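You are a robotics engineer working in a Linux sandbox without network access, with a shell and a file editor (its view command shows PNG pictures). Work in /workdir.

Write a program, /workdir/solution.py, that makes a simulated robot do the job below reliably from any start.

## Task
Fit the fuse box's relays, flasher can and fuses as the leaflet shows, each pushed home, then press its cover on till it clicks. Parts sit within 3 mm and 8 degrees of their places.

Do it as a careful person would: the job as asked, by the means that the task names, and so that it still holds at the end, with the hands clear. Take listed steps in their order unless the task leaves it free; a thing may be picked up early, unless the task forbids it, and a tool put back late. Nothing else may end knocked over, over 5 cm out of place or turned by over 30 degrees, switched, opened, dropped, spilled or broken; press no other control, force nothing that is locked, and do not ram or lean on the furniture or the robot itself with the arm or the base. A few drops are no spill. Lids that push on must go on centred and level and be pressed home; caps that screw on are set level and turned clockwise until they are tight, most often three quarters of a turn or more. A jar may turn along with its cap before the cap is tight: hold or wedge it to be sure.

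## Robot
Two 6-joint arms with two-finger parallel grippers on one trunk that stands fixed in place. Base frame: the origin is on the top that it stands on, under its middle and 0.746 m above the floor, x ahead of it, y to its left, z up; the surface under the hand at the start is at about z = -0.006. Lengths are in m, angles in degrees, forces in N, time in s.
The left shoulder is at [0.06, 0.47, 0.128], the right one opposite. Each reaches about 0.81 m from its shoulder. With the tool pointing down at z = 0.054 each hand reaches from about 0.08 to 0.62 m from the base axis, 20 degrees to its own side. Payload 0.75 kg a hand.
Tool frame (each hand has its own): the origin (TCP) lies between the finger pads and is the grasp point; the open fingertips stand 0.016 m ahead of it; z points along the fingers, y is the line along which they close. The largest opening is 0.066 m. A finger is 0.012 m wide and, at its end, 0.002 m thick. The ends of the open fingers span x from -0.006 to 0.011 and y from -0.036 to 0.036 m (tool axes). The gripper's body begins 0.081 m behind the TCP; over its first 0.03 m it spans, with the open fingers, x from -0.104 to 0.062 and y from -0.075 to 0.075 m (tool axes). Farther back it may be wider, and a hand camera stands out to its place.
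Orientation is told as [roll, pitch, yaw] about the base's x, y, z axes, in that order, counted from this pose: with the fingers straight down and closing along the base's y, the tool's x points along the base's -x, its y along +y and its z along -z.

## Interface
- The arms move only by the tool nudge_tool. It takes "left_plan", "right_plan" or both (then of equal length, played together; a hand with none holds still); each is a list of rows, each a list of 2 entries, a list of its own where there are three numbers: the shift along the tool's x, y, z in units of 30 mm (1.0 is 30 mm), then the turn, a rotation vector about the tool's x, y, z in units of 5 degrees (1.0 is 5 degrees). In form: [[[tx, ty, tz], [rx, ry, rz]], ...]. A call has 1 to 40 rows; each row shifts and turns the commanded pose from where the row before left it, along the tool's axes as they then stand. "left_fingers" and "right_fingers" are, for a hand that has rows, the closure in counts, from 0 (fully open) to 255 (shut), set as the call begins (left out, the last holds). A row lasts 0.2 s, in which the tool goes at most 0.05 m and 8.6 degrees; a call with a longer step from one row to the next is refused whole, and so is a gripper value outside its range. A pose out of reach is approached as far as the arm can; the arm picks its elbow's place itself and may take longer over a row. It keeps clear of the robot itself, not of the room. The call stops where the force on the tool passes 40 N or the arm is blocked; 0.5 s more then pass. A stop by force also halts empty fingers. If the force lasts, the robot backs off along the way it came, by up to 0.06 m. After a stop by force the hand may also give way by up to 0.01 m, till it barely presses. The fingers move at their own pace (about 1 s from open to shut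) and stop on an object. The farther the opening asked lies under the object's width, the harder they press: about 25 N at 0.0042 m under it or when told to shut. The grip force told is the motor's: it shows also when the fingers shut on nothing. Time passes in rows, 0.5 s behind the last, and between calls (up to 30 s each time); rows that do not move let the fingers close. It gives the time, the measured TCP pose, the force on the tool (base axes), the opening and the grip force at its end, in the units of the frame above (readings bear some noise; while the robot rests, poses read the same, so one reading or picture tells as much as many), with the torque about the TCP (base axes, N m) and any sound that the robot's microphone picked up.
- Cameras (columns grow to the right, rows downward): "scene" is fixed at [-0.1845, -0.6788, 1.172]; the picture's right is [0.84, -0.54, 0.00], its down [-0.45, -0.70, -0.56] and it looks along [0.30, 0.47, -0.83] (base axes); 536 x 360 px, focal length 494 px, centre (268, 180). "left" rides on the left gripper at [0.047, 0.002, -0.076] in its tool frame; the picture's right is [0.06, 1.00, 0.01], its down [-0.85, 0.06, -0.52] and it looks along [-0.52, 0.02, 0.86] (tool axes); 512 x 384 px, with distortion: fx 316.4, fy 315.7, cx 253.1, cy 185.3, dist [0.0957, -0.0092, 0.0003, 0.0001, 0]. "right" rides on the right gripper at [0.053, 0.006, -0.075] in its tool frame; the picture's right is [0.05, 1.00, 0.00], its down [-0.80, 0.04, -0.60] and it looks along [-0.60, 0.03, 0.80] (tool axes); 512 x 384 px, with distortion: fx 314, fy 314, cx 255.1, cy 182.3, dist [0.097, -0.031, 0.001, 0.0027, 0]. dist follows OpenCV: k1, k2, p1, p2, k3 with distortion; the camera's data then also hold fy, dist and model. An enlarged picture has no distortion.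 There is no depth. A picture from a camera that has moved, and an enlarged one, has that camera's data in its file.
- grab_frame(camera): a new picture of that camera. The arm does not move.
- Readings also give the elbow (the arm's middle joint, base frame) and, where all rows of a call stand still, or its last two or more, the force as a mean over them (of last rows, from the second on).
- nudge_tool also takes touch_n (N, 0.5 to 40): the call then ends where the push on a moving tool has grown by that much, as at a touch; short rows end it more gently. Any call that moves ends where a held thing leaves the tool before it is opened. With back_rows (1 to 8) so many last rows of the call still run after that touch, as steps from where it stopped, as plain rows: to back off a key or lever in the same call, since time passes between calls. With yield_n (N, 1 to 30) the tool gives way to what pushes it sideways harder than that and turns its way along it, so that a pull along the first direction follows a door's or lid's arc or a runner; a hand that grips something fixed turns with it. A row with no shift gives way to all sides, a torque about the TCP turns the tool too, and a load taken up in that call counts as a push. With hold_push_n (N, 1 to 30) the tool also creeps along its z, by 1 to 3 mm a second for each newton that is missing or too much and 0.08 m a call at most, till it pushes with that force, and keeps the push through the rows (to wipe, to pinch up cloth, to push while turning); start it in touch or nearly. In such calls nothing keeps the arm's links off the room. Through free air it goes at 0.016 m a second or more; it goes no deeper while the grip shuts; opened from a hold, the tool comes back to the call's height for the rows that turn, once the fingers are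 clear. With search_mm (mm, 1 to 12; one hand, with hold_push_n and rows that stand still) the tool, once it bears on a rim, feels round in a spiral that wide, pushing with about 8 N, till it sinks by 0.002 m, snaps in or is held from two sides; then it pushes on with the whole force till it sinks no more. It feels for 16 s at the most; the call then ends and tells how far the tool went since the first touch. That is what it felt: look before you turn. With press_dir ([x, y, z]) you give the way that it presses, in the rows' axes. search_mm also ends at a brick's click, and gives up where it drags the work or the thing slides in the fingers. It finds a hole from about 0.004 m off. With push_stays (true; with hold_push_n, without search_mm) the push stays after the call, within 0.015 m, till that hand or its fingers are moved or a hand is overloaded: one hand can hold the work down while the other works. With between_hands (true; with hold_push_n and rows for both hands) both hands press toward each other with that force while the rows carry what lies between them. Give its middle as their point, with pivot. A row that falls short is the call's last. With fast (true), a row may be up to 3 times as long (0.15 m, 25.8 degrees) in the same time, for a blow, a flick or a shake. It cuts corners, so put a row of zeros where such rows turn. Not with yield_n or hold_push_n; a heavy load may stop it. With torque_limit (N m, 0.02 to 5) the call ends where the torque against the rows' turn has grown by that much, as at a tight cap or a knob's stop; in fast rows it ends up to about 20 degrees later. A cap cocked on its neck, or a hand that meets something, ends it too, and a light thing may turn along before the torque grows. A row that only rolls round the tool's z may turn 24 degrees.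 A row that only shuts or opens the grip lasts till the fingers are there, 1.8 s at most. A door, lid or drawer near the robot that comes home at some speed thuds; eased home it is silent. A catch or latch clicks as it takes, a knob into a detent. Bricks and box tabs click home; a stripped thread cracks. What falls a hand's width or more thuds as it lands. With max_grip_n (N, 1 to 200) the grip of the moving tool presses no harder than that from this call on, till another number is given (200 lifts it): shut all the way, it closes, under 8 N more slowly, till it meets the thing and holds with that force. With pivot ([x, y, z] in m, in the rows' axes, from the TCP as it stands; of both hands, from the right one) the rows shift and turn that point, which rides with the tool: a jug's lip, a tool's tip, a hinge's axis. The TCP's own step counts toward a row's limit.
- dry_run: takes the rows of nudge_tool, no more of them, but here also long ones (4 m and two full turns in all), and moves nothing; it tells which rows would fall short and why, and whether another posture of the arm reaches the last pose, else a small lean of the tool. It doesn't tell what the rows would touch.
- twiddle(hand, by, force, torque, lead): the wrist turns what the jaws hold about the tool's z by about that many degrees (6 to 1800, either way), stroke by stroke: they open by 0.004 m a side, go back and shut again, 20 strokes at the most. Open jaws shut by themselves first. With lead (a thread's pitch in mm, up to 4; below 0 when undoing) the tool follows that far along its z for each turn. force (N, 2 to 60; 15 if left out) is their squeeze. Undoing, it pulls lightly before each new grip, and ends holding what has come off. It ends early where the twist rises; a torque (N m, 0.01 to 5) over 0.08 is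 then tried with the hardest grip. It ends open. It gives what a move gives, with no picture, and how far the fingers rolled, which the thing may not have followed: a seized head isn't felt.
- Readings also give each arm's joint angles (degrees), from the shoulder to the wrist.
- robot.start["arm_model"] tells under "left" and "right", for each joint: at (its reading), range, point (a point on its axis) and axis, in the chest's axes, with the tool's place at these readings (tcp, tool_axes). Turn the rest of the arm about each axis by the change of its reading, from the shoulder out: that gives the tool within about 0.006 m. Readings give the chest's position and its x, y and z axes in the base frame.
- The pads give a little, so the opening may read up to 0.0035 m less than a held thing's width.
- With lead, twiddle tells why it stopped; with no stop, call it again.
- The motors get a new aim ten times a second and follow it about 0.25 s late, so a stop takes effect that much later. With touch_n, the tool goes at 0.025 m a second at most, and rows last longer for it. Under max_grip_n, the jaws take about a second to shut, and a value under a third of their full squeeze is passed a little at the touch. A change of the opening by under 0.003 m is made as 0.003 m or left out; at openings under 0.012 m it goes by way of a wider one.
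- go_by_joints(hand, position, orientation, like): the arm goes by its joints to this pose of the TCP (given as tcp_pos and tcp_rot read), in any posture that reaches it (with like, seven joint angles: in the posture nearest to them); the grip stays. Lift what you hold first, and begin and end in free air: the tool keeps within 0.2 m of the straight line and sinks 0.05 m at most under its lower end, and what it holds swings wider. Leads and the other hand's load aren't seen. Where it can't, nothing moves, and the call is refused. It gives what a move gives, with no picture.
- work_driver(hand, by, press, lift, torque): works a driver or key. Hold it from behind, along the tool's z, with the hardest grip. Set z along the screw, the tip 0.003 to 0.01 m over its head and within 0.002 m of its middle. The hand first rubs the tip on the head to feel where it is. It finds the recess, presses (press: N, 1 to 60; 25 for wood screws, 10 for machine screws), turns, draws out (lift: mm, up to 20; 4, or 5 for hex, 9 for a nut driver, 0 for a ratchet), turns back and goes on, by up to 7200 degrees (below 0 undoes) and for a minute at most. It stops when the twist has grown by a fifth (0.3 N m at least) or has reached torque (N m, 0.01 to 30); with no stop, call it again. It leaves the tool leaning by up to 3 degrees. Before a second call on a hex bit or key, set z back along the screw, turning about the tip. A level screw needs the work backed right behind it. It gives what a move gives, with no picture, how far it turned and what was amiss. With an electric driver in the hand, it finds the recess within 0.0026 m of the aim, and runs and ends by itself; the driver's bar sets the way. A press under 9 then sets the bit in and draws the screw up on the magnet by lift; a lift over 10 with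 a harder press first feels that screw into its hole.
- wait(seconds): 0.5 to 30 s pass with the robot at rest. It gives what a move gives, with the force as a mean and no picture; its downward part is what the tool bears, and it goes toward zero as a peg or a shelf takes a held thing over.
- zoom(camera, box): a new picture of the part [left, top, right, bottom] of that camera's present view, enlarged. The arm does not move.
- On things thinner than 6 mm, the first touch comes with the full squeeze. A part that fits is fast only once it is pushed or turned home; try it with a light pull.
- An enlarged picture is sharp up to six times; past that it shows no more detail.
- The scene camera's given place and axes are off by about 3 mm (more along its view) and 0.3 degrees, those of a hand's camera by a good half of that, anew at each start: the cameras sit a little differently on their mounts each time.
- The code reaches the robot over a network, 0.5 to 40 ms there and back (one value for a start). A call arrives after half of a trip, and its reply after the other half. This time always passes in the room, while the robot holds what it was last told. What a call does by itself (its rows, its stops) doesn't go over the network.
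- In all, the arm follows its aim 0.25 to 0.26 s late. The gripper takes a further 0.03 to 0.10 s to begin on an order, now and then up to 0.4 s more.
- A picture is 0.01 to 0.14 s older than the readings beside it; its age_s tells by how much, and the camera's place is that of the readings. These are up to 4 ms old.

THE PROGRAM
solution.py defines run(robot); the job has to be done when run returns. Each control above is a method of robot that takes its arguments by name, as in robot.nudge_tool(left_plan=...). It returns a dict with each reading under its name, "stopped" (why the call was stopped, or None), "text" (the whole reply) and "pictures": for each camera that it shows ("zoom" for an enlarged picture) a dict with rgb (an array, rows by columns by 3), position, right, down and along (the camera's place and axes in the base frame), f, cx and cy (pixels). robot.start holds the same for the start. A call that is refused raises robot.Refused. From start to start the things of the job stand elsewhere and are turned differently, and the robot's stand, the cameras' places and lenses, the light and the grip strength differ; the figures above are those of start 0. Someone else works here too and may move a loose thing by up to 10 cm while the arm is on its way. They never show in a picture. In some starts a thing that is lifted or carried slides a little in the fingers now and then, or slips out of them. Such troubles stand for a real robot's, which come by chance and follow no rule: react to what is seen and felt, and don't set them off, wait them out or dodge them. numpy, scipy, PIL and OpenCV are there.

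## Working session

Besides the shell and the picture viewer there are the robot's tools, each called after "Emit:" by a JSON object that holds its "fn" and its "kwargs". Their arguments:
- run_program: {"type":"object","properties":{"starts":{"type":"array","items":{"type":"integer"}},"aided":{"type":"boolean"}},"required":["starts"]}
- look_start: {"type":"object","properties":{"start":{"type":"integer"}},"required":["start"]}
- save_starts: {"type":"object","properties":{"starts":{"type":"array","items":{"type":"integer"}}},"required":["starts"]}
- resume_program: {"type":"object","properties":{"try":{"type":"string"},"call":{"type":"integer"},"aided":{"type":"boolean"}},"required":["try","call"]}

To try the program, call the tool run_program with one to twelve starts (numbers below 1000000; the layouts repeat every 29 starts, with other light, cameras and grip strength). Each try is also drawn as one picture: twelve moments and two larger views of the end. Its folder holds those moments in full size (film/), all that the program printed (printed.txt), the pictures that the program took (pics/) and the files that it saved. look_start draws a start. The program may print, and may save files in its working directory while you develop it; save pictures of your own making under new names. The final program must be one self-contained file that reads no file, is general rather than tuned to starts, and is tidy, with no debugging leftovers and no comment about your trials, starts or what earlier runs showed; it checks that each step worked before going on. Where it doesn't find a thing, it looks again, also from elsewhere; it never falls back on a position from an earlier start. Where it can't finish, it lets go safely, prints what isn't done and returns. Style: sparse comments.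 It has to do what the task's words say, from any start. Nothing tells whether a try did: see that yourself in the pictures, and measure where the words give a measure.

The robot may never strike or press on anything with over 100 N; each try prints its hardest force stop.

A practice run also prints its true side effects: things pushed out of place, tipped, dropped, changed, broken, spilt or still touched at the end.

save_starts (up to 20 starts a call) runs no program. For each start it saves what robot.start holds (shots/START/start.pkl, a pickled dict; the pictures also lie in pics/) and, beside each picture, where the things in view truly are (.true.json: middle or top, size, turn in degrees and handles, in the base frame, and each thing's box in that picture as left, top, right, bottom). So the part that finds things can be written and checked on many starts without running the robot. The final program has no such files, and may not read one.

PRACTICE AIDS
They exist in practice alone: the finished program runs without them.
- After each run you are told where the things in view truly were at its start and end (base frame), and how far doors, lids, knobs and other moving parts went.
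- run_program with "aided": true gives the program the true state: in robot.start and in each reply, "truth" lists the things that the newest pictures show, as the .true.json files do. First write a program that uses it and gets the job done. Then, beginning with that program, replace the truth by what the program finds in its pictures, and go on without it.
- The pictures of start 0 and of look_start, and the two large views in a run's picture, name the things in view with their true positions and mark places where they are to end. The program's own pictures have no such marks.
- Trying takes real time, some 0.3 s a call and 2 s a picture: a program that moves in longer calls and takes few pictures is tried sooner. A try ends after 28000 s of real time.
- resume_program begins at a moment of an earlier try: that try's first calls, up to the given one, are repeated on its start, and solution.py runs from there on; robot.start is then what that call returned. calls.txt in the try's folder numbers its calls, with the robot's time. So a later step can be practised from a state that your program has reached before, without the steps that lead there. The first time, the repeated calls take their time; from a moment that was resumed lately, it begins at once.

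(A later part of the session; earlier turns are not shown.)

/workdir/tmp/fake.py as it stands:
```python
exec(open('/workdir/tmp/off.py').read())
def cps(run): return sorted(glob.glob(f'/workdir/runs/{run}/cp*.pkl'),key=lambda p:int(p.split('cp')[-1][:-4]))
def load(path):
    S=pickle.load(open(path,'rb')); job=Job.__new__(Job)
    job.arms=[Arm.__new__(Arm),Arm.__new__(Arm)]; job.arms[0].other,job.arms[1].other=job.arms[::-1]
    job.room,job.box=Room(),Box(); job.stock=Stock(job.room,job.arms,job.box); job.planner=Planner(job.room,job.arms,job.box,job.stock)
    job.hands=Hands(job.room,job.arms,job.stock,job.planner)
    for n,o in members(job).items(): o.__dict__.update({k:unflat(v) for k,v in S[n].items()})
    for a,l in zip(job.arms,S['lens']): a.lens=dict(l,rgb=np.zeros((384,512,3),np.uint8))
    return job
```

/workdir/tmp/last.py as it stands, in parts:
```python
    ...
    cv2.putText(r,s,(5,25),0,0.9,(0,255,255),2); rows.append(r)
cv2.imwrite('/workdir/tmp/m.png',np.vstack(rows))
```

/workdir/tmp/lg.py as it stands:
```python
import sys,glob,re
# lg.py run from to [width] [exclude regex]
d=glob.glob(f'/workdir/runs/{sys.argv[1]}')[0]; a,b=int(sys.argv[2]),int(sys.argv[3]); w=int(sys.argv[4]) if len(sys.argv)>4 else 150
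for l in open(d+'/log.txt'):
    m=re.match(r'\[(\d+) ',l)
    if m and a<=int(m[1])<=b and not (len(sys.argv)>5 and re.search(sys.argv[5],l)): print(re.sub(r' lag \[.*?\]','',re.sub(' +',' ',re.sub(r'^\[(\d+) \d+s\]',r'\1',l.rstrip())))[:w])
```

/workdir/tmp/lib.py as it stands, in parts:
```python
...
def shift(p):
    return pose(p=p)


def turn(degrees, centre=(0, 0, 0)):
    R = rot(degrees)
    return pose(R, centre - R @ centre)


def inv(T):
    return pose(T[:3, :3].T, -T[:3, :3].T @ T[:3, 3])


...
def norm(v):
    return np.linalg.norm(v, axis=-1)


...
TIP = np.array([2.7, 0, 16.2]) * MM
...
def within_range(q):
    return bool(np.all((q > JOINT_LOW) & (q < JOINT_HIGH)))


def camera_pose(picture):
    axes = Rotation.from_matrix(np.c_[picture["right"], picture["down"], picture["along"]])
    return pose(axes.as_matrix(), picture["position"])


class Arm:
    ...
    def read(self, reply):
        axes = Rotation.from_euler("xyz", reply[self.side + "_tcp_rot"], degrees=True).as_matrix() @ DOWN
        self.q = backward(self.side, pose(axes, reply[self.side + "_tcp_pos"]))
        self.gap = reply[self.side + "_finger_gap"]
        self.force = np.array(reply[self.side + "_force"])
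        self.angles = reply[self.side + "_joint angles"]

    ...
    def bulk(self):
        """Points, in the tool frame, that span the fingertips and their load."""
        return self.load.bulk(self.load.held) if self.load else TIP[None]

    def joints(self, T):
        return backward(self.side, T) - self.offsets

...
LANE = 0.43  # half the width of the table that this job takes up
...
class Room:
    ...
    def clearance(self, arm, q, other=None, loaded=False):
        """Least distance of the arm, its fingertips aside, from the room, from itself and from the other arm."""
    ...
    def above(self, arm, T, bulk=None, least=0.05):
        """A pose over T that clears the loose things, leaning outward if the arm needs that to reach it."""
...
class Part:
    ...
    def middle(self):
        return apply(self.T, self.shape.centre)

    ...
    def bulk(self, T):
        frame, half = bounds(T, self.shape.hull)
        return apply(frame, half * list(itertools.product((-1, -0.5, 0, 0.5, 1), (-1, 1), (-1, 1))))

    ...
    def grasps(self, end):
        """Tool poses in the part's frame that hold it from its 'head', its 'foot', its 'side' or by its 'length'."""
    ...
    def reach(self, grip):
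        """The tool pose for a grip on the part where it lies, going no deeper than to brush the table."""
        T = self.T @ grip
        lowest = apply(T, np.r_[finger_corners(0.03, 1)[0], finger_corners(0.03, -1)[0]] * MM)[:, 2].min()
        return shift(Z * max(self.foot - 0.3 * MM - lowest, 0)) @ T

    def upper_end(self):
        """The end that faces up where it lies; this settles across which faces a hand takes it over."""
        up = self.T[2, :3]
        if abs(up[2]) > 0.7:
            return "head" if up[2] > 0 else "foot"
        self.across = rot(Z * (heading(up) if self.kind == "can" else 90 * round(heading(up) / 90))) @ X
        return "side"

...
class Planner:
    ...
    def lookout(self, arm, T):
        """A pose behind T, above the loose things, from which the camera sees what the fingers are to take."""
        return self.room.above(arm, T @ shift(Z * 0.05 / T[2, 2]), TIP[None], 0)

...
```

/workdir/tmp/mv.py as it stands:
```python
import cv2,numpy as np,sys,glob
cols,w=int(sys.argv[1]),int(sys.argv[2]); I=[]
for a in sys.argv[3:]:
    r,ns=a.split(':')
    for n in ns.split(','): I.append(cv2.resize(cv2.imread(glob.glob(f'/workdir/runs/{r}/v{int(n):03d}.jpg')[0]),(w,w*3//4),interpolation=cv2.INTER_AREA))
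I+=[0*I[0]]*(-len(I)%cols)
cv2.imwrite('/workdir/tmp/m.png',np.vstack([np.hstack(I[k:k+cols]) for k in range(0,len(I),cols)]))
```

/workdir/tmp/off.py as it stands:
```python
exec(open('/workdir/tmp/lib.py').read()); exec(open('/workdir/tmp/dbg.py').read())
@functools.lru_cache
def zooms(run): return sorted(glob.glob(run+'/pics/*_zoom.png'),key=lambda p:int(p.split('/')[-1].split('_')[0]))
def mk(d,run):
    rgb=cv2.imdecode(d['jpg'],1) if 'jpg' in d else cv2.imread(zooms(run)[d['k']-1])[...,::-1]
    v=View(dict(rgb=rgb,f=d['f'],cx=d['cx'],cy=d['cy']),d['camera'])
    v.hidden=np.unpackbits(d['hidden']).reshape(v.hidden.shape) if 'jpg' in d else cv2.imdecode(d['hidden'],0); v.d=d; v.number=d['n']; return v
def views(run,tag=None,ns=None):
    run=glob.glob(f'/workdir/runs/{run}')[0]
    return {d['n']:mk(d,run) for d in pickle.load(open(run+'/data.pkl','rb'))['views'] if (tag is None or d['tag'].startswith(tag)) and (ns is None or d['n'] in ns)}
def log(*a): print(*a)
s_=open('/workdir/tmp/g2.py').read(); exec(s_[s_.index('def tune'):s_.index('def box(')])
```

```bash
cd /workdir && cat > tmp/d40.py <<'E'
exec(open('/workdir/tmp/fake.py').read())
np.set_printoptions(precision=3,suppress=True,linewidth=170)
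job=load('/workdir/runs/034_start333/cp388.pkl')
room=job.room
print(room.leaflet, room.middle, room.table)
part=min(job.stock.parts,key=lambda p:norm(p.middle[:2]-[0.507,0.27]))
print(part.middle, part.upper_end(), part.T)
arm=job.arms[0]
for end in ("side","length"):
  for base in part.grasps(end):
    for tilt in (-50,-38,-25,-12,0,12,25,38,50):
        grip=base@turn(Y*tilt,TIP); T=part.reach(grip)
        if T[2,2]>-0.5: continue
        poses=[job.planner.lookout(arm,T),shift(Z*.025)@T,T,room.above(arm,T,part.bulk(inv(grip)))]
        print(end,tilt,[None if P is None else (within_range(arm.joints(P)),round(float(room.clearance(arm,arm.joints(P))),3)) for P in poses],arm.joints(T).round())
E
python tmp/d40.py; python tmp/mv.py 3 420 034_start333:141,142,143,145,146,147
```

```text
(array([[-0.176,  0.512, -0.841,  0.696],
       [-0.984, -0.096,  0.148, -0.209],
       [-0.005,  0.854,  0.521,  0.088],
       [ 0.   ,  0.   ,  0.   ,  1.   ]]), array([0.199, 0.142, 0.06 ])) -0.20028348624576464 -0.0017005858589122964
[0.507 0.277 0.002] side [[-0.027 -0.825 -0.565  0.511]
 [ 0.058 -0.565  0.823  0.272]
 [-0.998 -0.01   0.063  0.002]
 [ 0.     0.     0.     1.   ]]
side -50 [(True, 0.006), (True, -0.043), (True, -0.056), (True, -0.019)] [-10.  22. 118. -88.  31. 121.]
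side -38 [(True, -0.004), (True, -0.045), (True, -0.057), (True, -0.02)] [-13.  21. 111. -53.  29.  84.]
side -25 [(True, -0.015), (True, -0.049), (True, -0.061), (True, -0.024)] [-17.  24. 102. -24.  39.  54.]
side -12 [(True, -0.027), (True, -0.055), (True, -0.068), (True, -0.03)] [-21.  29.  90.  -9.  54.  39.]
side 0 [(True, -0.039), (True, -0.063), (True, -0.075), (True, -0.037)] [-24.  35.  79.  -1.  69.  32.]
side 12 [(True, -0.053), (True, -0.071), (True, -0.078), (True, -0.046)] [-26.  44.  65.   4.  85.  29.]
side 25 [(True, -0.045), (True, -0.065), (True, -0.065), (True, -0.059)] [-28.  55.  46.  10. 104.  29.]
side 38 [None, (False, -0.059), (False, -0.058), (True, -0.055)] [-30.  75.  11.  18. 130.  35.]
side 50 [None, (False, -0.064), (False, -0.064), None] [-31.  78.  11.  26. 138.  39.]
side -50 [None, (False, -0.066), (False, -0.065), (True, -0.047)] [ -31.   78.   11.   26.  138. -141.]
side -38 [None, (False, -0.061), (False, -0.06), (True, -0.052)] [ -30.   75.   11.   18.  130. -144.]
side -25 [(True, -0.049), (True, -0.069), (True, -0.069), (True, -0.057)] [ -28.   54.   48.   10.  103. -151.]
side -12 [(True, -0.05), (True, -0.068), (True, -0.08), (True, -0.043)] [ -26.   42.   66.    4.   85. -151.]
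side 0 [(True, -0.036), (True, -0.06), (True, -0.073), (True, -0.035)] [ -24.   34.   80.   -1.   68. -148.]
side 12 [(True, -0.024), (True, -0.053), (True, -0.066), (True, -0.028)] [ -21.   28.   92.   -9.   53. -141.]
side 25 [(True, -0.013), (True, -0.047), (True, -0.06), (True, -0.023)] [ -17.   23.  103.  -24.   38. -125.]
side 38 [(True, -0.003), (True, -0.044), (True, -0.057), (True, -0.02)] [-13.  21. 112. -54.  29. -94.]
side 50 [(True, 0.006), (True, -0.043), (True, -0.056), (True, -0.02)] [ -9.  22. 118. -89.  31. -57.]
length -50 [(True, 0.032), (True, -0.033), (True, -0.045), (True, -0.009)] [ -42.   33.  100.   60.   58. -115.]
length -38 [(True, 0.015), (True, -0.035), (True, -0.048), (True, -0.012)] [ -38.   30.   97.   45.   55. -100.]
length -25 [(True, -0.001), (True, -0.041), (True, -0.053), (True, -0.017)] [-33.  30.  91.  27.  56. -83.]
length -12 [(True, -0.019), (True, -0.048), (True, -0.061), (True, -0.025)] [-28.  32.  85.  11.  61. -68.]
length 0 [(True, -0.053), (True, -0.077), (True, -0.089), (True, -0.052)] [-23.  36.  77.  -1.  70. -57.]
length 12 [(True, -0.089), (True, -0.104), (True, -0.117), (True, -0.08)] [-19.  41.  68. -11.  80. -51.]
length 25 [(True, -0.127), (True, -0.132), (True, -0.145), (True, -0.108)] [-15.  48.  57. -20.  93. -47.]
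length 38 [(True, -0.148), (True, -0.158), (True, -0.158), (True, -0.134)] [-12.  58.  44. -29. 106. -47.]
length 50 [None, (False, -0.164), (False, -0.164), (True, -0.149)] [-10.  70.  26. -39. 120. -52.]
length -50 [(True, -0.125), (False, -0.131), (False, -0.144), (True, -0.099)] [-10.  68.  29. -39. 119. 128.]
length -38 [(True, -0.103), (True, -0.111), (True, -0.122), (True, -0.087)] [-12.  57.  46. -29. 106. 133.]
length -25 [(True, -0.085), (True, -0.091), (True, -0.104), (True, -0.067)] [-16.  48.  59. -20.  92. 133.]
length -12 [(True, -0.055), (True, -0.07), (True, -0.082), (True, -0.045)] [-20.  40.  70. -11.  80. 129.]
length 0 [(True, -0.033), (True, -0.052), (True, -0.064), (True, -0.031)] [-24.  35.  78.  -1.  69. 122.]
length 12 [(True, -0.016), (True, -0.044), (True, -0.057), (True, -0.022)] [-29.  32.  86.  11.  61. 112.]
length 25 [(True, 0.001), (True, -0.038), (True, -0.051), (True, -0.014)] [-34.  30.  92.  27.  55.  97.]
length 38 [(True, 0.016), (True, -0.034), (True, -0.047), (True, -0.01)] [-39.  31.  97.  45.  55.  79.]
length 50 [(True, 0.027), (True, -0.032), (True, -0.045), (True, -0.009)] [-42.  33. 100.  61.  58.  64.]
```

View /workdir/runs/034_start333/film.png

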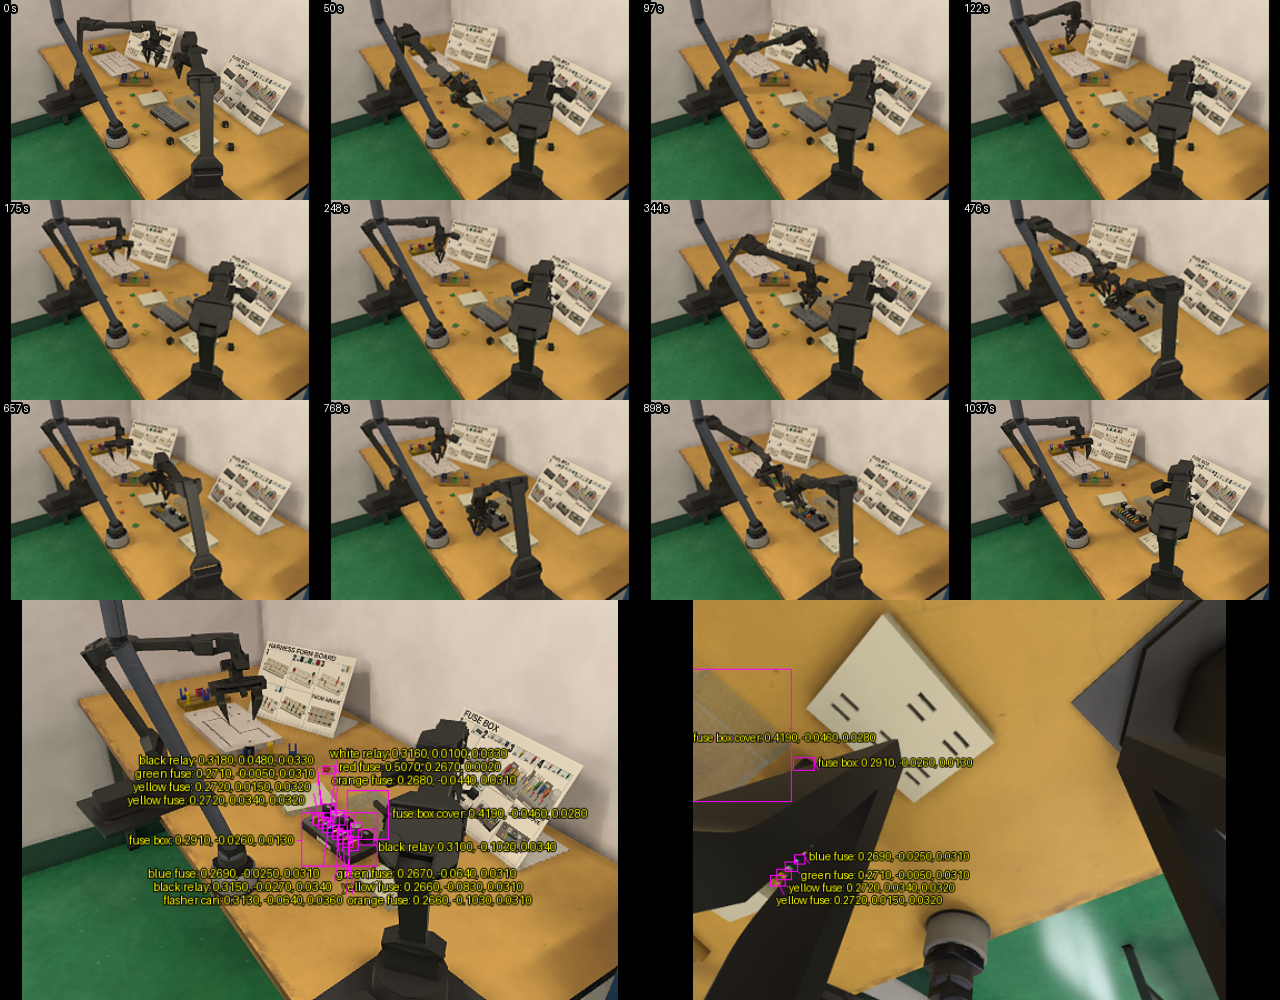

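```bash
cd /workdir && grep -n "middle\b" src/*.py | grep -v "part.middle\|other.middle" | grep "room\.\|self.middle" | cut -c1-190; cat > tmp/d41.py <<'E'
import json,glob,collections
rows={}
for d in sorted(glob.glob('/workdir/shots/*'),key=lambda p:int(p.split('/')[-1])):
    s=int(d.split('/')[-1]); things={}
    for f in glob.glob(d+'/**/*.true.json',recursive=True):
        j=json.load(open(f)); j=j if isinstance(j,list) else j.get('things',j)
        for t in j:
            things[t['name'],tuple(t.get('middle',t.get('top',[0])))]=t
    box=[k[1] for k in things if k[0]=='fuse box']; cov=[k[1] for k in things if k[0]=='fuse box cover']
    lf=[(k[0][:9],[round(v,2) for v in k[1][:2]],things[k].get('turn'),[round(v,2) for v in things[k]['size']]) for k in things if 'leaflet' in k[0]]
    ys=[k[1][1] for k in things if k[0].endswith(('fuse','relay','can'))]
    print(s,s%29,'box',box[0][1] if box else None,'cov',cov[0][1] if cov else None,'parts',round(min(ys),2),round(max(ys),2),lf)
E
python tmp/d41.py 2>&1 | head -40 | cut -c1-230
```

```text
src/e_room.py:17:        self.table = self.middle = 0.0
src/e_room.py:23:        x, y, z = np.moveaxis(points - [foot, self.middle, self.table], -1, 0)
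src/e_room.py:44:        furniture = np.maximum(SPAN - np.abs(balls[..., 1]), LANE - np.abs(balls[..., 1] - self.middle))
src/g_part.py:85:        sight = self.middle - view.camera[:3, 3]
src/h_leaflet.py:89:            if room.visit(arm, middle, (0.4, 0.45, 0.35), sight_lines((45, 55), headings), -0.2):
src/h_leaflet.py:97:                    room.middle = frame[1, 3]
src/j_hands.py:120:        handy = 0.25, self.room.middle + 0.4 * SHOULDER[arm.side][1], 0
Traceback (most recent call last):
  File "/workdir/tmp/d41.py", line 11, in <module>
    ys=[k[1][1] for k in things if k[0].endswith(('fuse','relay','can'))]
        ~~~~^^^
IndexError: tuple index out of range
```

```bash
cd /workdir && ls shots | tr '\n' ' '; f=$(ls shots/1/pics/*scene*.true.json 2>/dev/null | head -1); echo $f; python -c "
import json,sys
j=json.load(open('$f')); print(type(j)); 
t=j if isinstance(j,list) else j['things']
print([x for x in t if 'leaflet' in x['name']]); print(set(x['name'] for x in t))" | cut -c1-1200; sed -n 70,110p src/h_leaflet.py | cut -c1-170
```

```text
0 1 10 11 12 13 14 15 16 17 18 19 2 20 21 22 23 24 25 26 27 28 29 3 30 4 5 58 6 7 8 9 shots/1/pics/000_scene.true.json
<class 'dict'>
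[]
{'red fuse', 'white relay', 'fuse box', 'flasher can', 'fuse box cover', 'green fuse', 'black relay', 'yellow fuse', 'orange fuse', 'blue fuse'}
        light = side.sum() > deck.sum()
        plan.append(("can" if light and 2 * corner.sum() < (side + deck).sum() else "relay", side / paper))
    return plan + [("fuse", c / paper) for c in fuses]


def read_leaflet(room, arms):
    for y in (-0.15, -0.3, 0.0, 0.15, -0.22, -0.08, -0.42, 0.3):
        arm, spot = arms[y < 0.1], np.array([0.63, y, room.table + 0.12])
        if not room.visit(arm, spot, (0.48, 0.43, 0.38), sight_lines((52, 60), (-15, 0, 15)), -0.15):
            continue
        view = arm.look()
        sheet, eye = find_sheet(view, spot), view.camera[:3, 3]
        show(view, [(sheet_shape(), sheet.T)], f"sheet {sheet.score:.2f}")  #dbg
        if sheet.score < 0.65:
            continue
        scale = (room.table - eye[2]) / (apply(sheet.T, -Y * SHEET * MM)[2] - eye[2])
        frame = pose(sheet.T, eye + scale * (sheet.T[:3, 3] - eye))
        middle = apply(frame, PLAN * scale * MM)
        for arm, headings in itertools.product((arm, arm.other), ((-10, 0, 10), (-30, 30))):
            if room.visit(arm, middle, (0.4, 0.45, 0.35), sight_lines((45, 55), headings), -0.2):
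                view = arm.look(middle, 0.055)
                eye = view.camera[:3, 3]
                fit = track(view, plan_shape(), pose(frame, eye + (middle - eye) / scale), belief(0.015, 3), 0.015)
                show(view, [(plan_shape(), fit.T)], f"plan {fit.score:.2f}")  #dbg
                plan = read_plan(view, fit.T) if fit.score > 0.65 else None
                if plan:
                    room.leaflet = frame @ shift(-Z * 0.06), SHEET * scale * MM + Z * 0.06
                    room.middle = frame[1, 3]
                    log("plan", [(k[0], *(hue(c) * [1, 100]).astype(int).tolist(), int(c.max() * 100)) for k, c in plan])  #dbg
                    return plan
    raise Trouble("the leaflet couldn't be read")
```

```bash
cd /workdir && cat > tmp/d41.py <<'E'
exec(open('/workdir/tmp/fake.py').read())
import json,os
tiles=[];info={}
for d in sorted(glob.glob('/workdir/runs/03[0234]_start*')):
    s=int(d.split('start')[-1]); c=cps(os.path.basename(d))
    if c: info[s%29]=(d,c[0])
for L in sorted(info):
    d,c=info[L]; job=load(c)
    f=sorted(glob.glob(d+'/pics/*scene.png'))[0]; j=json.load(open(f[:-4]+'.json')); im=cv2.imread(f)
    if L==0: print(j.keys())
    ys=np.arange(0.95,-0.85,-0.004); xs=np.arange(0.85,0.25,-0.004)
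    P=np.stack(np.broadcast_arrays(xs[:,None],ys[None],job.room.table),-1)-j['position']
    u=j['f']*(P@j['right'])/(P@j['along'])+j['cx']; v=j['f']*(P@j['down'])/(P@j['along'])+j['cy']
    t=cv2.remap(im,u.astype('f'),v.astype('f'),cv2.INTER_LINEAR)
    px=lambda x,y:(int((0.95-y)/0.004),int((0.85-x)/0.004))
    m=job.room.middle
    for sg in (1,-1): cv2.polylines(t,[np.array([px(.85,m+sg*LANE),px(.44,m+sg*LANE),px(.44,m+sg*1.5)])],False,(0,0,255),1)
    for p in job.stock.parts: cv2.circle(t,px(*p.middle[:2]),3,(255,0,0),1)
    cv2.putText(t,f"{L} m{m:.2f} b{job.box.T[1,3]:.2f}",(2,145),0,0.5,(255,255,255),1); tiles.append(t)
while len(tiles)%3: tiles.append(tiles[0]*0)
cv2.imwrite('/workdir/tmp/m.png',np.vstack([np.hstack(tiles[i:i+3]) for i in range(0,len(tiles),3)]))
E
python tmp/d41.py
```

```text
dict_keys(['position', 'right', 'down', 'along', 'f', 'cx', 'cy', 'age_s'])
```

View /workdir/tmp/m.png

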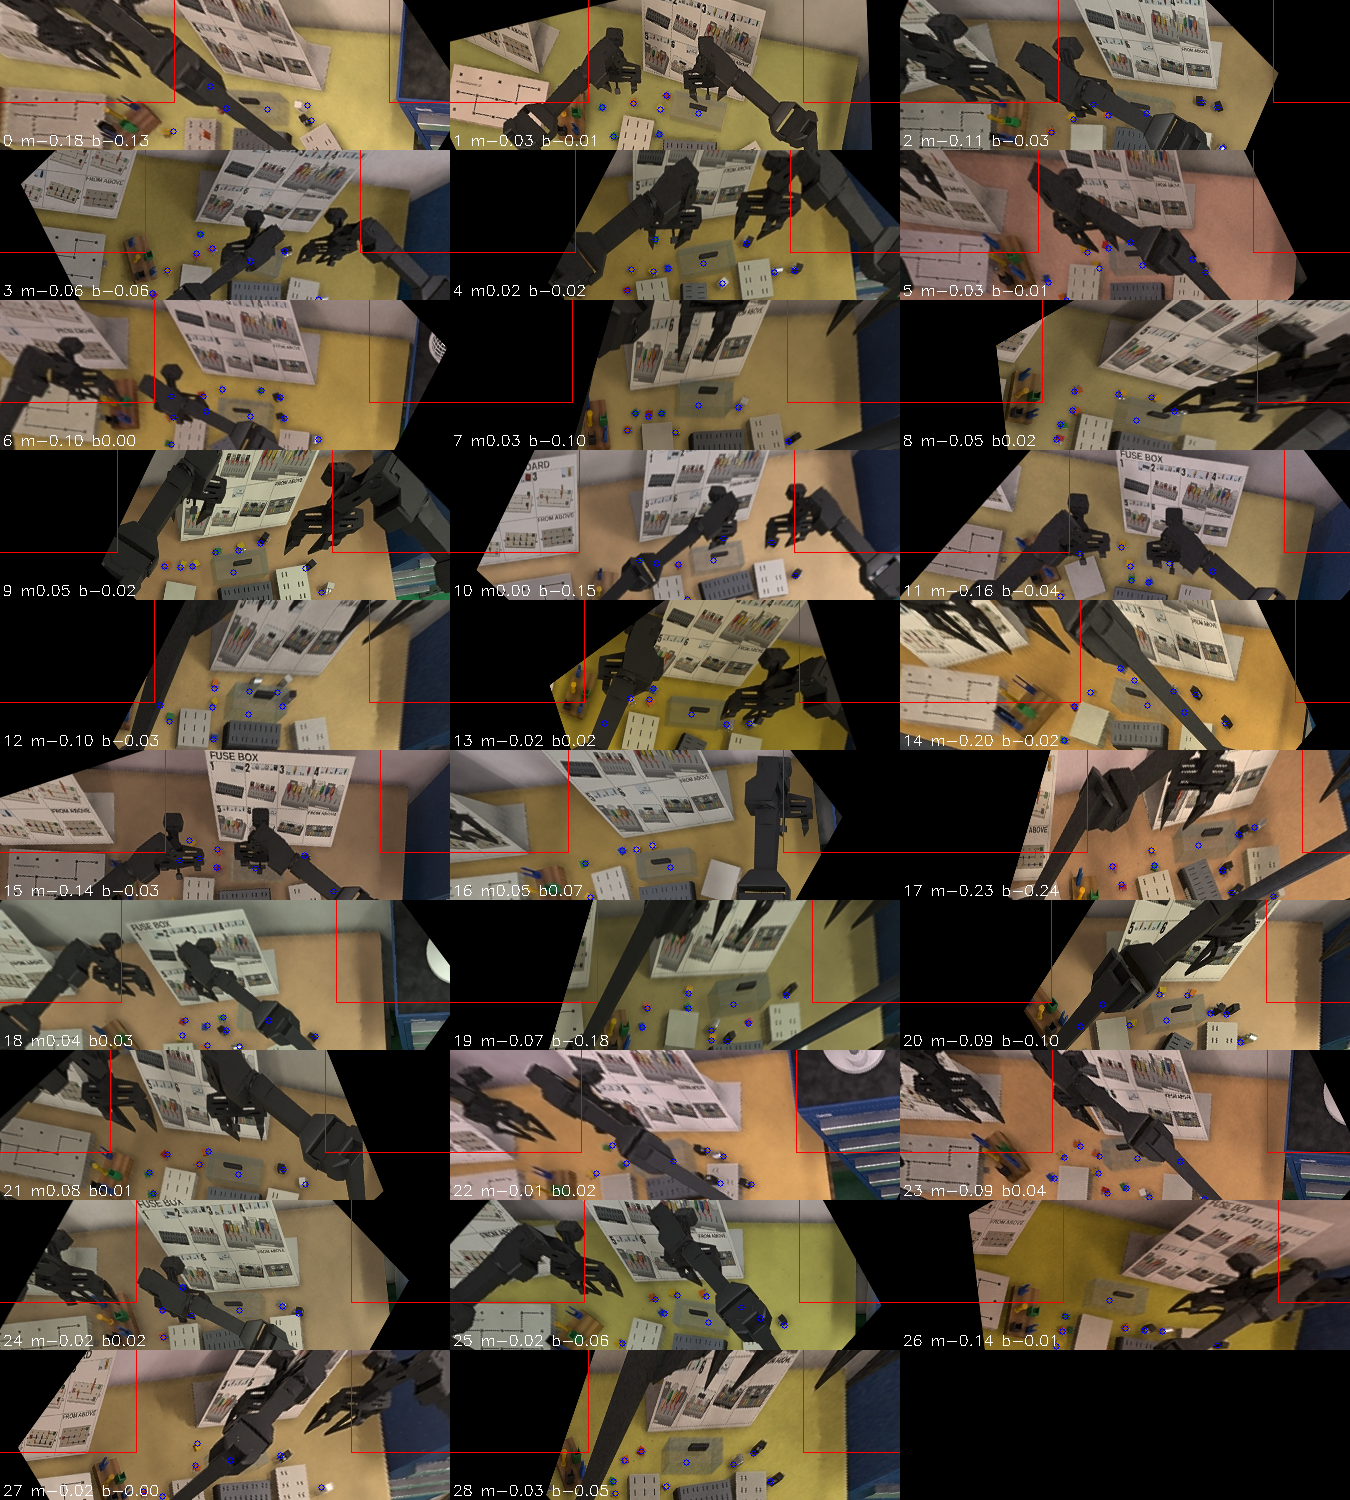

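```bash
cd /workdir && grep STOPPED runs/034_start334/log.txt | cut -c1-400; n=$(grep "STOPPED" runs/034_start334/log.txt | head -1 | sed 's/\[\([0-9]*\) .*/\1/'); python tmp/lg.py 034_start334 $((n-8)) $((n+18)) 200 'xxxx' | head -30; sed -n 1,400p src/i_find.py | grep -v "#dbg"
```

```text
[608 823s] STOPPED right  can: row 2 (row 2: the arm would meet the robot's body; short by 0.005 m and 0.0 degrees) [ 1.6 -1.   5. ] [ 83.94  25.62  95.61   5.61  55.09 140.01] [ 84.67  25.34  97.03   5.78  53.32 140.02]
601 === SEAT 9 fuse checkpoint 601
601 plan right side 6.15 0.0 [ 0.98 -0.05 -0.2 ] [-0.21 -0.25 -0.94] [81.72 0.48 2.45] {('l', 'head'): (0.0, None), ('r', 'head'): (0.0, None)}
603 v225 603 pre 0.78 0.70 [-0.9 -0.6 -5.1 0.5 0.7 -0.6] -5.0
604 v226 604 foam 0
604 crowding 0.0 0.0
606 v227 606 pre 0.74 0.66 [ 0.4 -0.8 -3.4 -0.2 -0.2 0.3] -3.3
608 STOPPED right can: row 2 (row 2: the arm would meet the robot's body; short by 0.005 m and 0.0 degrees) [ 1.6 -1. 5. ] [ 83.94 25.62 95.61 5.61 55.09 140.01] [ 84.67 25.34 97.03 5.78 53.32 140.02]
608 SETBACK the right arm fell short
612 === SEAT 9 fuse checkpoint 612
612 plan right side 7.6061 0.0 [ 0.97 -0.19 -0.16] [-0.21 -0.25 -0.94] [81.01 0.09 -0.49] {('l', 'head'): (0.0, None), ('r', 'head'): (0.0, None)}
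615 v228 615 pre 0.73 0.59 [-0.3 -2.3 -0.8 0.6 0. -1.1] -3.7
616 v229 616 foam 0
616 crowding 0.0 0.0
618 v230 618 pre 0.68 0.69 [ 0.8 -1. -3.3 2.8 1.8 0.1] -4.2
620 in right err [-0.39 -0.25 1.57 0.06 0.21 -0.28] F [ 0.6 -0.4 6.9] gap 0.0356
621 grip side 0.0257 0.0269
623 meet head 2.1824 [0.26 0. 0.11] [ 59.7 11.86 102.16 31.22 37.67 -51.46] [-57.17 9.78 104.84 -38.75 35.86 -32.62] 0.0014
626 v231 626 own 0.62 0.68 [-4.4 0.3 1.4 -4.9 -3.1 2.3] [-4.3 0.2 1.5 -5. -6.4 3. ]
# ---------------------------------------------------------------- finding the loose parts

CELLS = np.array(list(itertools.product(np.arange(0.03, 0.62, 0.025), np.arange(-0.6, 0.61, 0.025))))


def outlooks(room, arm, cells):
    """Random clear postures that look down, and which places on the table the camera sees from each."""
    toward = -np.sign(SHOULDER[arm.side][1])
    low, high = np.array([(-50, -40, 30, -45, 40, -170), (100, 45, 140, 45, 120, 170)])
    pool = room.dice.uniform(low, high, (6000, 6)) * [toward, 1, 1, 1, 1, 1]
    _, wrist, axes = chain(arm.side, pool + arm.offsets)
    eyes = wrist + axes @ (arm.mount[:3, 3] + Z * HAND)
    fit = (np.abs(eyes[:, 2] - room.table - 0.32) < 0.05) & ((axes @ arm.mount[:3, :3] @ unit([0, -0.25, 1]))[:, 2] < -0.85)
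    pool = pool[fit][room.spacious(arm, pool[fit])][:300]
    view = View(arm.lens, arm.mount)
    for sign in (-1, 1):
        view.hide(finger_corners(WIDE, sign).reshape(-1, 3) * MM, 0.008)
    posts = np.r_[MAST[:12], [np.r_[SHOULDER[side][:2], z, 0.07] for side in SHOULDER for z in (0.03, 0.1)]]
    seen = []
    for q in pool:
        view.camera = forward(arm.side, q + arm.offsets) @ arm.mount
        sight = unit(cells - view.camera[:3, 3])
        miss = norm(np.cross(sight[:, None], posts[:, :3] - view.camera[:3, 3])) - posts[:, 3]
        seen.append(view.shows(view.project(cells), 32) & (sight[:, 2] < -0.72) & (miss.min(1) > 0.01))
    return [(arm, q, mask) for q, mask in zip(pool, seen)]


def survey(room, arms, cells, weights):
    """Yields an arm at one posture after another until its camera has faced all of these places."""
    cells = np.c_[cells, np.full(len(cells), room.table)]
    pool, unseen = [item for arm in arms for item in outlooks(room, arm, cells)], np.ones(len(cells), bool)
    while pool:
        arm, q, seen = max(pool, key=lambda item: weights[item[2] & unseen].sum() / (500 + norm(item[1] - item[0].q)))
        if not (seen & unseen).any():
            return
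        unseen &= ~seen
        room.park(arm.other)
        room.travel(arm, q, WIDE)
        yield arm


def disc(radius):
    grid = np.arange(-radius, radius + 1)
    return (np.hypot(grid[:, None], grid) <= radius).astype(np.uint8)


def peaks(strength, least, radius):
    """Pixels of the local maxima, the highest first."""
    v, u = np.nonzero((strength > least) & (strength == cv2.dilate(strength, disc(radius))))
    return np.c_[u, v][np.argsort(-strength[v, u])]


def from_above(view, level, pixels):
    return view.facing(shift(np.r_[view.camera[:2, 3], level]), (0.4, 0.4), pixels)


def blobs(plan):
    """How much something of about a part's size stands out from all that is around it, in a view from above."""
    seen, rgb = plan.hidden == 0, plan.rgb.copy()
    rgb[~seen] = np.median(rgb[seen], axis=0)
    tone = np.log(cv2.medianBlur(rgb, 5).astype(np.float32) + 25)
    tone -= 0.35 * tone.mean(2, keepdims=True)
    contrast = []
    for angle in range(0, 360, 20):
        ring = [np.roll(tone, (rot(Z * angle)[:2, 0] * r).round().astype(int), (0, 1)) for r in (8, 11, 14, 17)]
        contrast.append(np.max([norm(tone - outside) for outside in ring], axis=0))
    strength = cv2.morphologyEx(np.sort(contrast, axis=0)[:3].mean(0), cv2.MORPH_OPEN, disc(2))
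    return blur(strength, 2.5) * cv2.erode(1 - plan.hidden, disc(6))


def find_cover(view, table, scale):
    """Looks for the cover's dark handle, and for the edges of its glass around that."""
    cover = Part("cover", scale)
    level = table + cover.shape.centre[2]
    plan = from_above(view, level, 400)
    tone, yaws, bars = plan.tone.mean(2), range(0, 180, 8), []
    for yaw in yaws:
        def at(x, y):
            return np.roll(tone, ((rot(Z * yaw) @ [x, y, 0])[1::-1] * [0.4, -0.4]).round().astype(int), (0, 1))
        around = [at(x, y) for x in range(-40, 41, 20) for y in (-19, 19)] + [at(-46, 0), at(46, 0)]
        bars.append(np.sort(around, axis=0)[:3].mean(0) - np.max([at(x, 0) for x in range(-24, 25, 8)], axis=0))
    for u, v in peaks(np.max(bars, axis=0) * cv2.erode(1 - plan.hidden, disc(8)), 0.2, 12)[:4]:
        T = pose(rot(Z * yaws[np.argmax([bar[v, u] for bar in bars])]), plan.on_level([u, v], level))
        fit = track(view, cover.shape, T @ shift(-cover.shape.centre), belief([0.01, 0.01, 0.002], [0.5, 0.5, 8]), 0.012,
                    [Z * angle for angle in range(-12, 13, 3)])
        if fit.share([BODY]) > 0.65 and fit.share([GLASS]) > 0.52 and (fit.tags == GLASS).sum() > 35:
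            cover.T, cover.score = fit.T, fit.score
            return cover


class Foam:
    """The pale blocks that some of the parts came in, as far as one picture shows them."""

    def __init__(self, view, top, parts):
        for part in parts:
            view = view.without(part.corners(part.T), 0.001)
        self.top, self.plan = top, view.facing(shift(np.r_[view.camera[:2, 3], top]), (0.15, 0.15), 1000)
        seen, red = self.plan.hidden == 0, self.plan.tone[..., 0]
        warmth, area = red - self.plan.tone[..., 2], np.zeros_like(self.plan.hidden)
        if seen.any():
            wood = seen & (warmth >= np.percentile(warmth[seen], 60))
            pale = seen & (warmth < 0.55 * np.median(warmth[wood])) & (red > np.median(red[wood]) - 0.15)
            pale = cv2.morphologyEx(cv2.medianBlur(pale.astype(np.uint8), 3), cv2.MORPH_CLOSE, disc(4))
            wide = cv2.dilate(cv2.erode(pale, disc(12)), disc(35)) & cv2.morphologyEx(pale, cv2.MORPH_OPEN, disc(4))
            for outline in cv2.findContours(wide, cv2.RETR_EXTERNAL, cv2.CHAIN_APPROX_SIMPLE)[0]:
                cv2.fillConvexPoly(area, cv2.convexHull(outline), 1)
        self.outside = MM * (cv2.distanceTransform(1 - area, cv2.DIST_L2, 3) - cv2.distanceTransform(area, cv2.DIST_L2, 3))
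        self.outside[[0, -1]] = self.outside[:, [0, -1]] = 1

    def distance(self, points):
        beside = sample(self.outside, self.plan.project(points * [1, 1, 0] + Z * self.top))
        return outside_by(np.c_[beside, points[:, 2] - self.top])


def colour_of(view, part):
    """The colour of a part's body where it has no glare, against the brightness of its surroundings."""
    mask, body = np.zeros_like(view.hidden), part.shape.corners[part.kind == "can"]
    body = apply(part.T, body.mean(0) + 0.85 * (body - body.mean(0)))
    cv2.fillConvexPoly(mask, cv2.convexHull(view.project(body).astype(np.int32)), 1)
    pixels = cv2.blur(view.rgb, (3, 3))[mask > view.hidden].astype(float)
    return pixels[np.argsort(pixels.min(1))[:len(pixels) // 2 + 1]].mean(0) / np.percentile(view.rgb.max(2), 75)


def identify(view, place, kind, scale, table, effort):
    """A part of this kind in the pose that best fits the picture at a place; None if it isn't one."""
    part, fits, spot = Part(kind, scale), [], view.project(place)
    standing = [rot(Z * yaw) for yaw in range(0, 180, 8)]
    cases = [(part.attitudes(effort), 0), (standing, (FOAM - BLADE) * part.unit)]
    cases += [(part.attitudes(1), height) for height in (0.022, 0.045) if effort]
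    for attitudes, height in cases:
        poses = [part.resting(R, Z * (table + height)) for R in attitudes]
        poses = [shift(view.on_level(spot, apply(T, part.shape.centre)[2]) * [1, 1, 0]) @ T for T in poses]
        for _, T, start in slide(view, part.shape, poses, 0.02, 0.0012, 6 if effort > 1 else 2):
            middle = apply(T, part.shape.centre)
            T = shift(view.on_level(view.project(middle), apply(start, part.shape.centre)[2]) - middle) @ T
            prior = belief(0.02, 10) if effort else belief([0.01, 0.01, 0.002], [3, 3, 10])
            fits.append(refine(view, part.shape, T, prior, 0.002, rounds=4))
    fit = max(fits, key=lambda fit: fit.support.sum() / (len(view.outline(part.shape, fit.T)[0]) + 20))
    if fit.score < 0.5 or len(fit.support) < 0.8 * len(view.outline(part.shape, fit.T)[0]):
        return None
    fit = part.find_blades(view, fit)
    part.T, part.score = fit.T, fit.score
    part.colour = colour_of(view, part)
    warm = abs(wrap(hue(part.colour)[0] - 30)) < 50
    vivid = np.ptp(part.colour) > 0.06 + (0.42 if warm else 0.15) * part.colour.max()
    part.settle(view, table)
    return part if part.convincing(fit) and vivid == (kind == "fuse") else None


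def mismatch(wanted, part, tint=0):
    """Under 1 if a part is of the kind and colour wanted; a tint turns red hues the most."""
    kind, colour = wanted
    if kind != part.kind:
        return np.inf
    if kind == "fuse":
        aim = wrap(hue(colour)[0] - 120) + 120
        sway = np.interp(aim, (0, 23, 45, 60, 120), (1, 0.75, 0.65, 0.65, 0.7))
        leeway = np.interp(aim, (0, 23, 45, 60, 120), (13, 12, 13, 13, 45))
        return (wrap(hue(part.colour)[0] - aim - sway * tint) / leeway) ** 2
    return (np.log(part.colour.mean() / (0.7 * colour.mean())) / 1.2) ** 2 if kind == "relay" else 0


def same(part, other):
    """Whether two sightings are of one part."""
    distance = norm((other.middle - part.middle)[:2])
    alike = part.T[:3, 2] @ other.T[:3, 2] > 0.96 and mismatch((other.kind, other.colour), part) < 1
    return distance < (0.025 if alike else 0.008) and (part.kind == "cover") == (other.kind == "cover")


class Stock:
    """The loose parts that have been seen, and which seat each is for."""

    def __init__(self, room, arms, box):
        self.room, self.arms, self.box = room, arms, box
        self.plan, self.parts, self.rejected, self.tried = [], [], [], []
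        self.lost_near, self.hopeless, self.tint = None, False, 0
        self.bare = np.zeros(len(CELLS), bool)

    def wanted(self):
        return [seat for seat in range(len(self.plan)) if seat not in self.box.fitted]

    def tries(self, part):
        return sum(norm(place - part.middle) < 0.02 for place in self.tried)

    def misfits(self, tint):
        return np.array([[mismatch(self.plan[seat], part, tint) for part in self.parts] for seat in self.wanted()])

    def discord(self, tint):
        """How badly the parts pair off with the seats if their hues differ from the leaflet's by this much."""
        misfit = np.minimum(self.misfits(tint), 1)
        return misfit[linear_sum_assignment(misfit)].sum() + (tint / 45) ** 2

    def assign(self, first=None):
        """The part for each empty seat that has one; the seat named is served first, with the part tried least."""
        def merit(part, seat):
            urgency = 0.03 * max(4 - self.tries(part), 1) if seat == first else 0
            return part.score + urgency + 2 * self.box.holds(part, seat)

        seats, misfit = self.wanted(), self.misfits(self.tint)
        merits = np.array([[merit(part, seat) for part in self.parts] for seat in seats])
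        pairs = zip(*linear_sum_assignment(np.where(misfit < 1, misfit - merits, 100)))
        return {seats[row]: self.parts[column] for row, column in pairs if misfit[row, column] < 1}

    def missing(self):
        return {self.plan[seat][0] for seat in set(self.wanted()) - set(self.assign())}

    def add(self, part):
        self.parts = [other for other in self.parts if not same(part, other)] + [part]
        if part.kind == "fuse" and "fuse" not in self.box.fitted.values():
            self.tint = min(range(-32, 33, 2), key=self.discord)

    def remove(self, part, lost_near=None):
        self.parts, self.lost_near = [other for other in self.parts if other is not part], lost_near

    def known(self, view, arm, place, blocks):
        """Whether the line of sight to a place meets something that needn't be looked at more closely."""
        eye = view.camera[:3, 3]
        line = place + unit(eye - place) * np.arange(0, 0.1, 0.004)[:, None]
        balls = np.r_[MAST, np.c_[arm.other.balls(arm.other.q), BALL_RADII], np.c_[arm.balls(arm.q), BALL_RADII][-7:]]
        return (min(distance_from(*block, line).min() for block in blocks) < 0.003
                or (norm(np.cross(unit(place - eye), balls[:, :3] - eye)) < balls[:, 3]).any()
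                or any(norm(place - other) < 0.015 for other in self.rejected)
                or norm(CELLS - place[:2]).min() > 0.05 or unit(place - eye)[2] > -0.66)

    def is_fitted(self, view, part):
        """Whether a sighting is of a part that is in its seat already."""
        sight = unit(part.middle - view.camera[:3, 3])
        return any(norm(np.cross(sight, apply(self.box.seat(seat), part.shape.centre) - part.middle)) < 0.016
                   and mismatch(self.plan[seat], part, self.tint) < 1.5 for seat in self.box.fitted)

    def note_bare(self, plan, level):
        usual = np.median(plan.tone[plan.hidden == 0], axis=0)
        plain = (norm(plan.tone - usual) < 0.25) & (plan.hidden == 0) & (np.ptp(usual) > 0.2)
        uv = plan.project(np.c_[CELLS, np.full(len(CELLS), level)])
        self.bare |= plan.shows(uv) & (sample(cv2.erode(plain.astype(np.uint8), disc(22)), uv) > 0)

    def scan(self, arm, effort, centre, radius):
        view, level = arm.look(), self.room.table + 0.008
        plan = from_above(view, level, 500)
        self.note_bare(plan, level)
        cover = "cover" in self.missing() and find_cover(view, self.room.table, self.box.scale)
        if cover:
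            self.add(cover)
        ignored = self.box.blocks()
        if effort and self.box.follow(view, 0.025):
            ignored = [] if effort > 1 else self.box.blocks()[2:]
        spots = peaks(blobs(plan), 0.13 if effort else 0.2, 8)
        margins = cv2.distanceTransform(1 - plan.hidden, cv2.DIST_L2, 3)[spots[:, 1], spots[:, 0]] / 500
        for place, margin in zip(plan.on_level(spots, level), margins):
            kinds = self.missing() - {"cover"}
            blocks = [self.room.leaflet] + ignored + [part.blocks()[0] for part in self.parts]
            outside = margin < 0.019 or norm(place[:2] - centre) > radius + 0.03
            if not kinds or outside or self.known(view, arm, place, blocks):
                continue
            close = arm.look(place, 0.042)
            found = [identify(close, place, kind, self.box.scale, self.room.table, effort) for kind in sorted(kinds)]
            part = max(filter(None, found), key=lambda part: part.score, default=None)
            if part and not self.is_fitted(close, part):
                self.add(part)
            elif margin > 0.035:
                self.rejected.append(place)

    def search(self, centre, stages):
        """Looks round a place, farther and harder in stages, until every empty seat has its part."""
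        for radius, effort in stages:
            if self.missing():
                self.rejected, cells = [], CELLS[norm(CELLS - centre) < radius]
                for arm in survey(self.room, self.arms, cells, 1 / (0.3 * min(radius, 1) + norm(cells - centre)) ** 3):
                    self.scan(arm, effort, centre, radius)
                    if not self.missing():
                        break

    def part_for(self, seat):
        near, self.lost_near = self.lost_near, None
        if near is not None:
            self.search(near[:2], ((0.15, 1), (0.22, 1), (0.15, 2), (1, 1)))
        elif seat not in self.assign(seat):
            self.search(self.box.T[:2, 3], ((1, 0), (1, 1), (0.5, 2)))
        self.hopeless = seat not in self.assign(seat)
        if self.hopeless:
            raise Trouble(f"no {self.plan[seat][0]} was found")
        return self.assign(seat)[seat]
```

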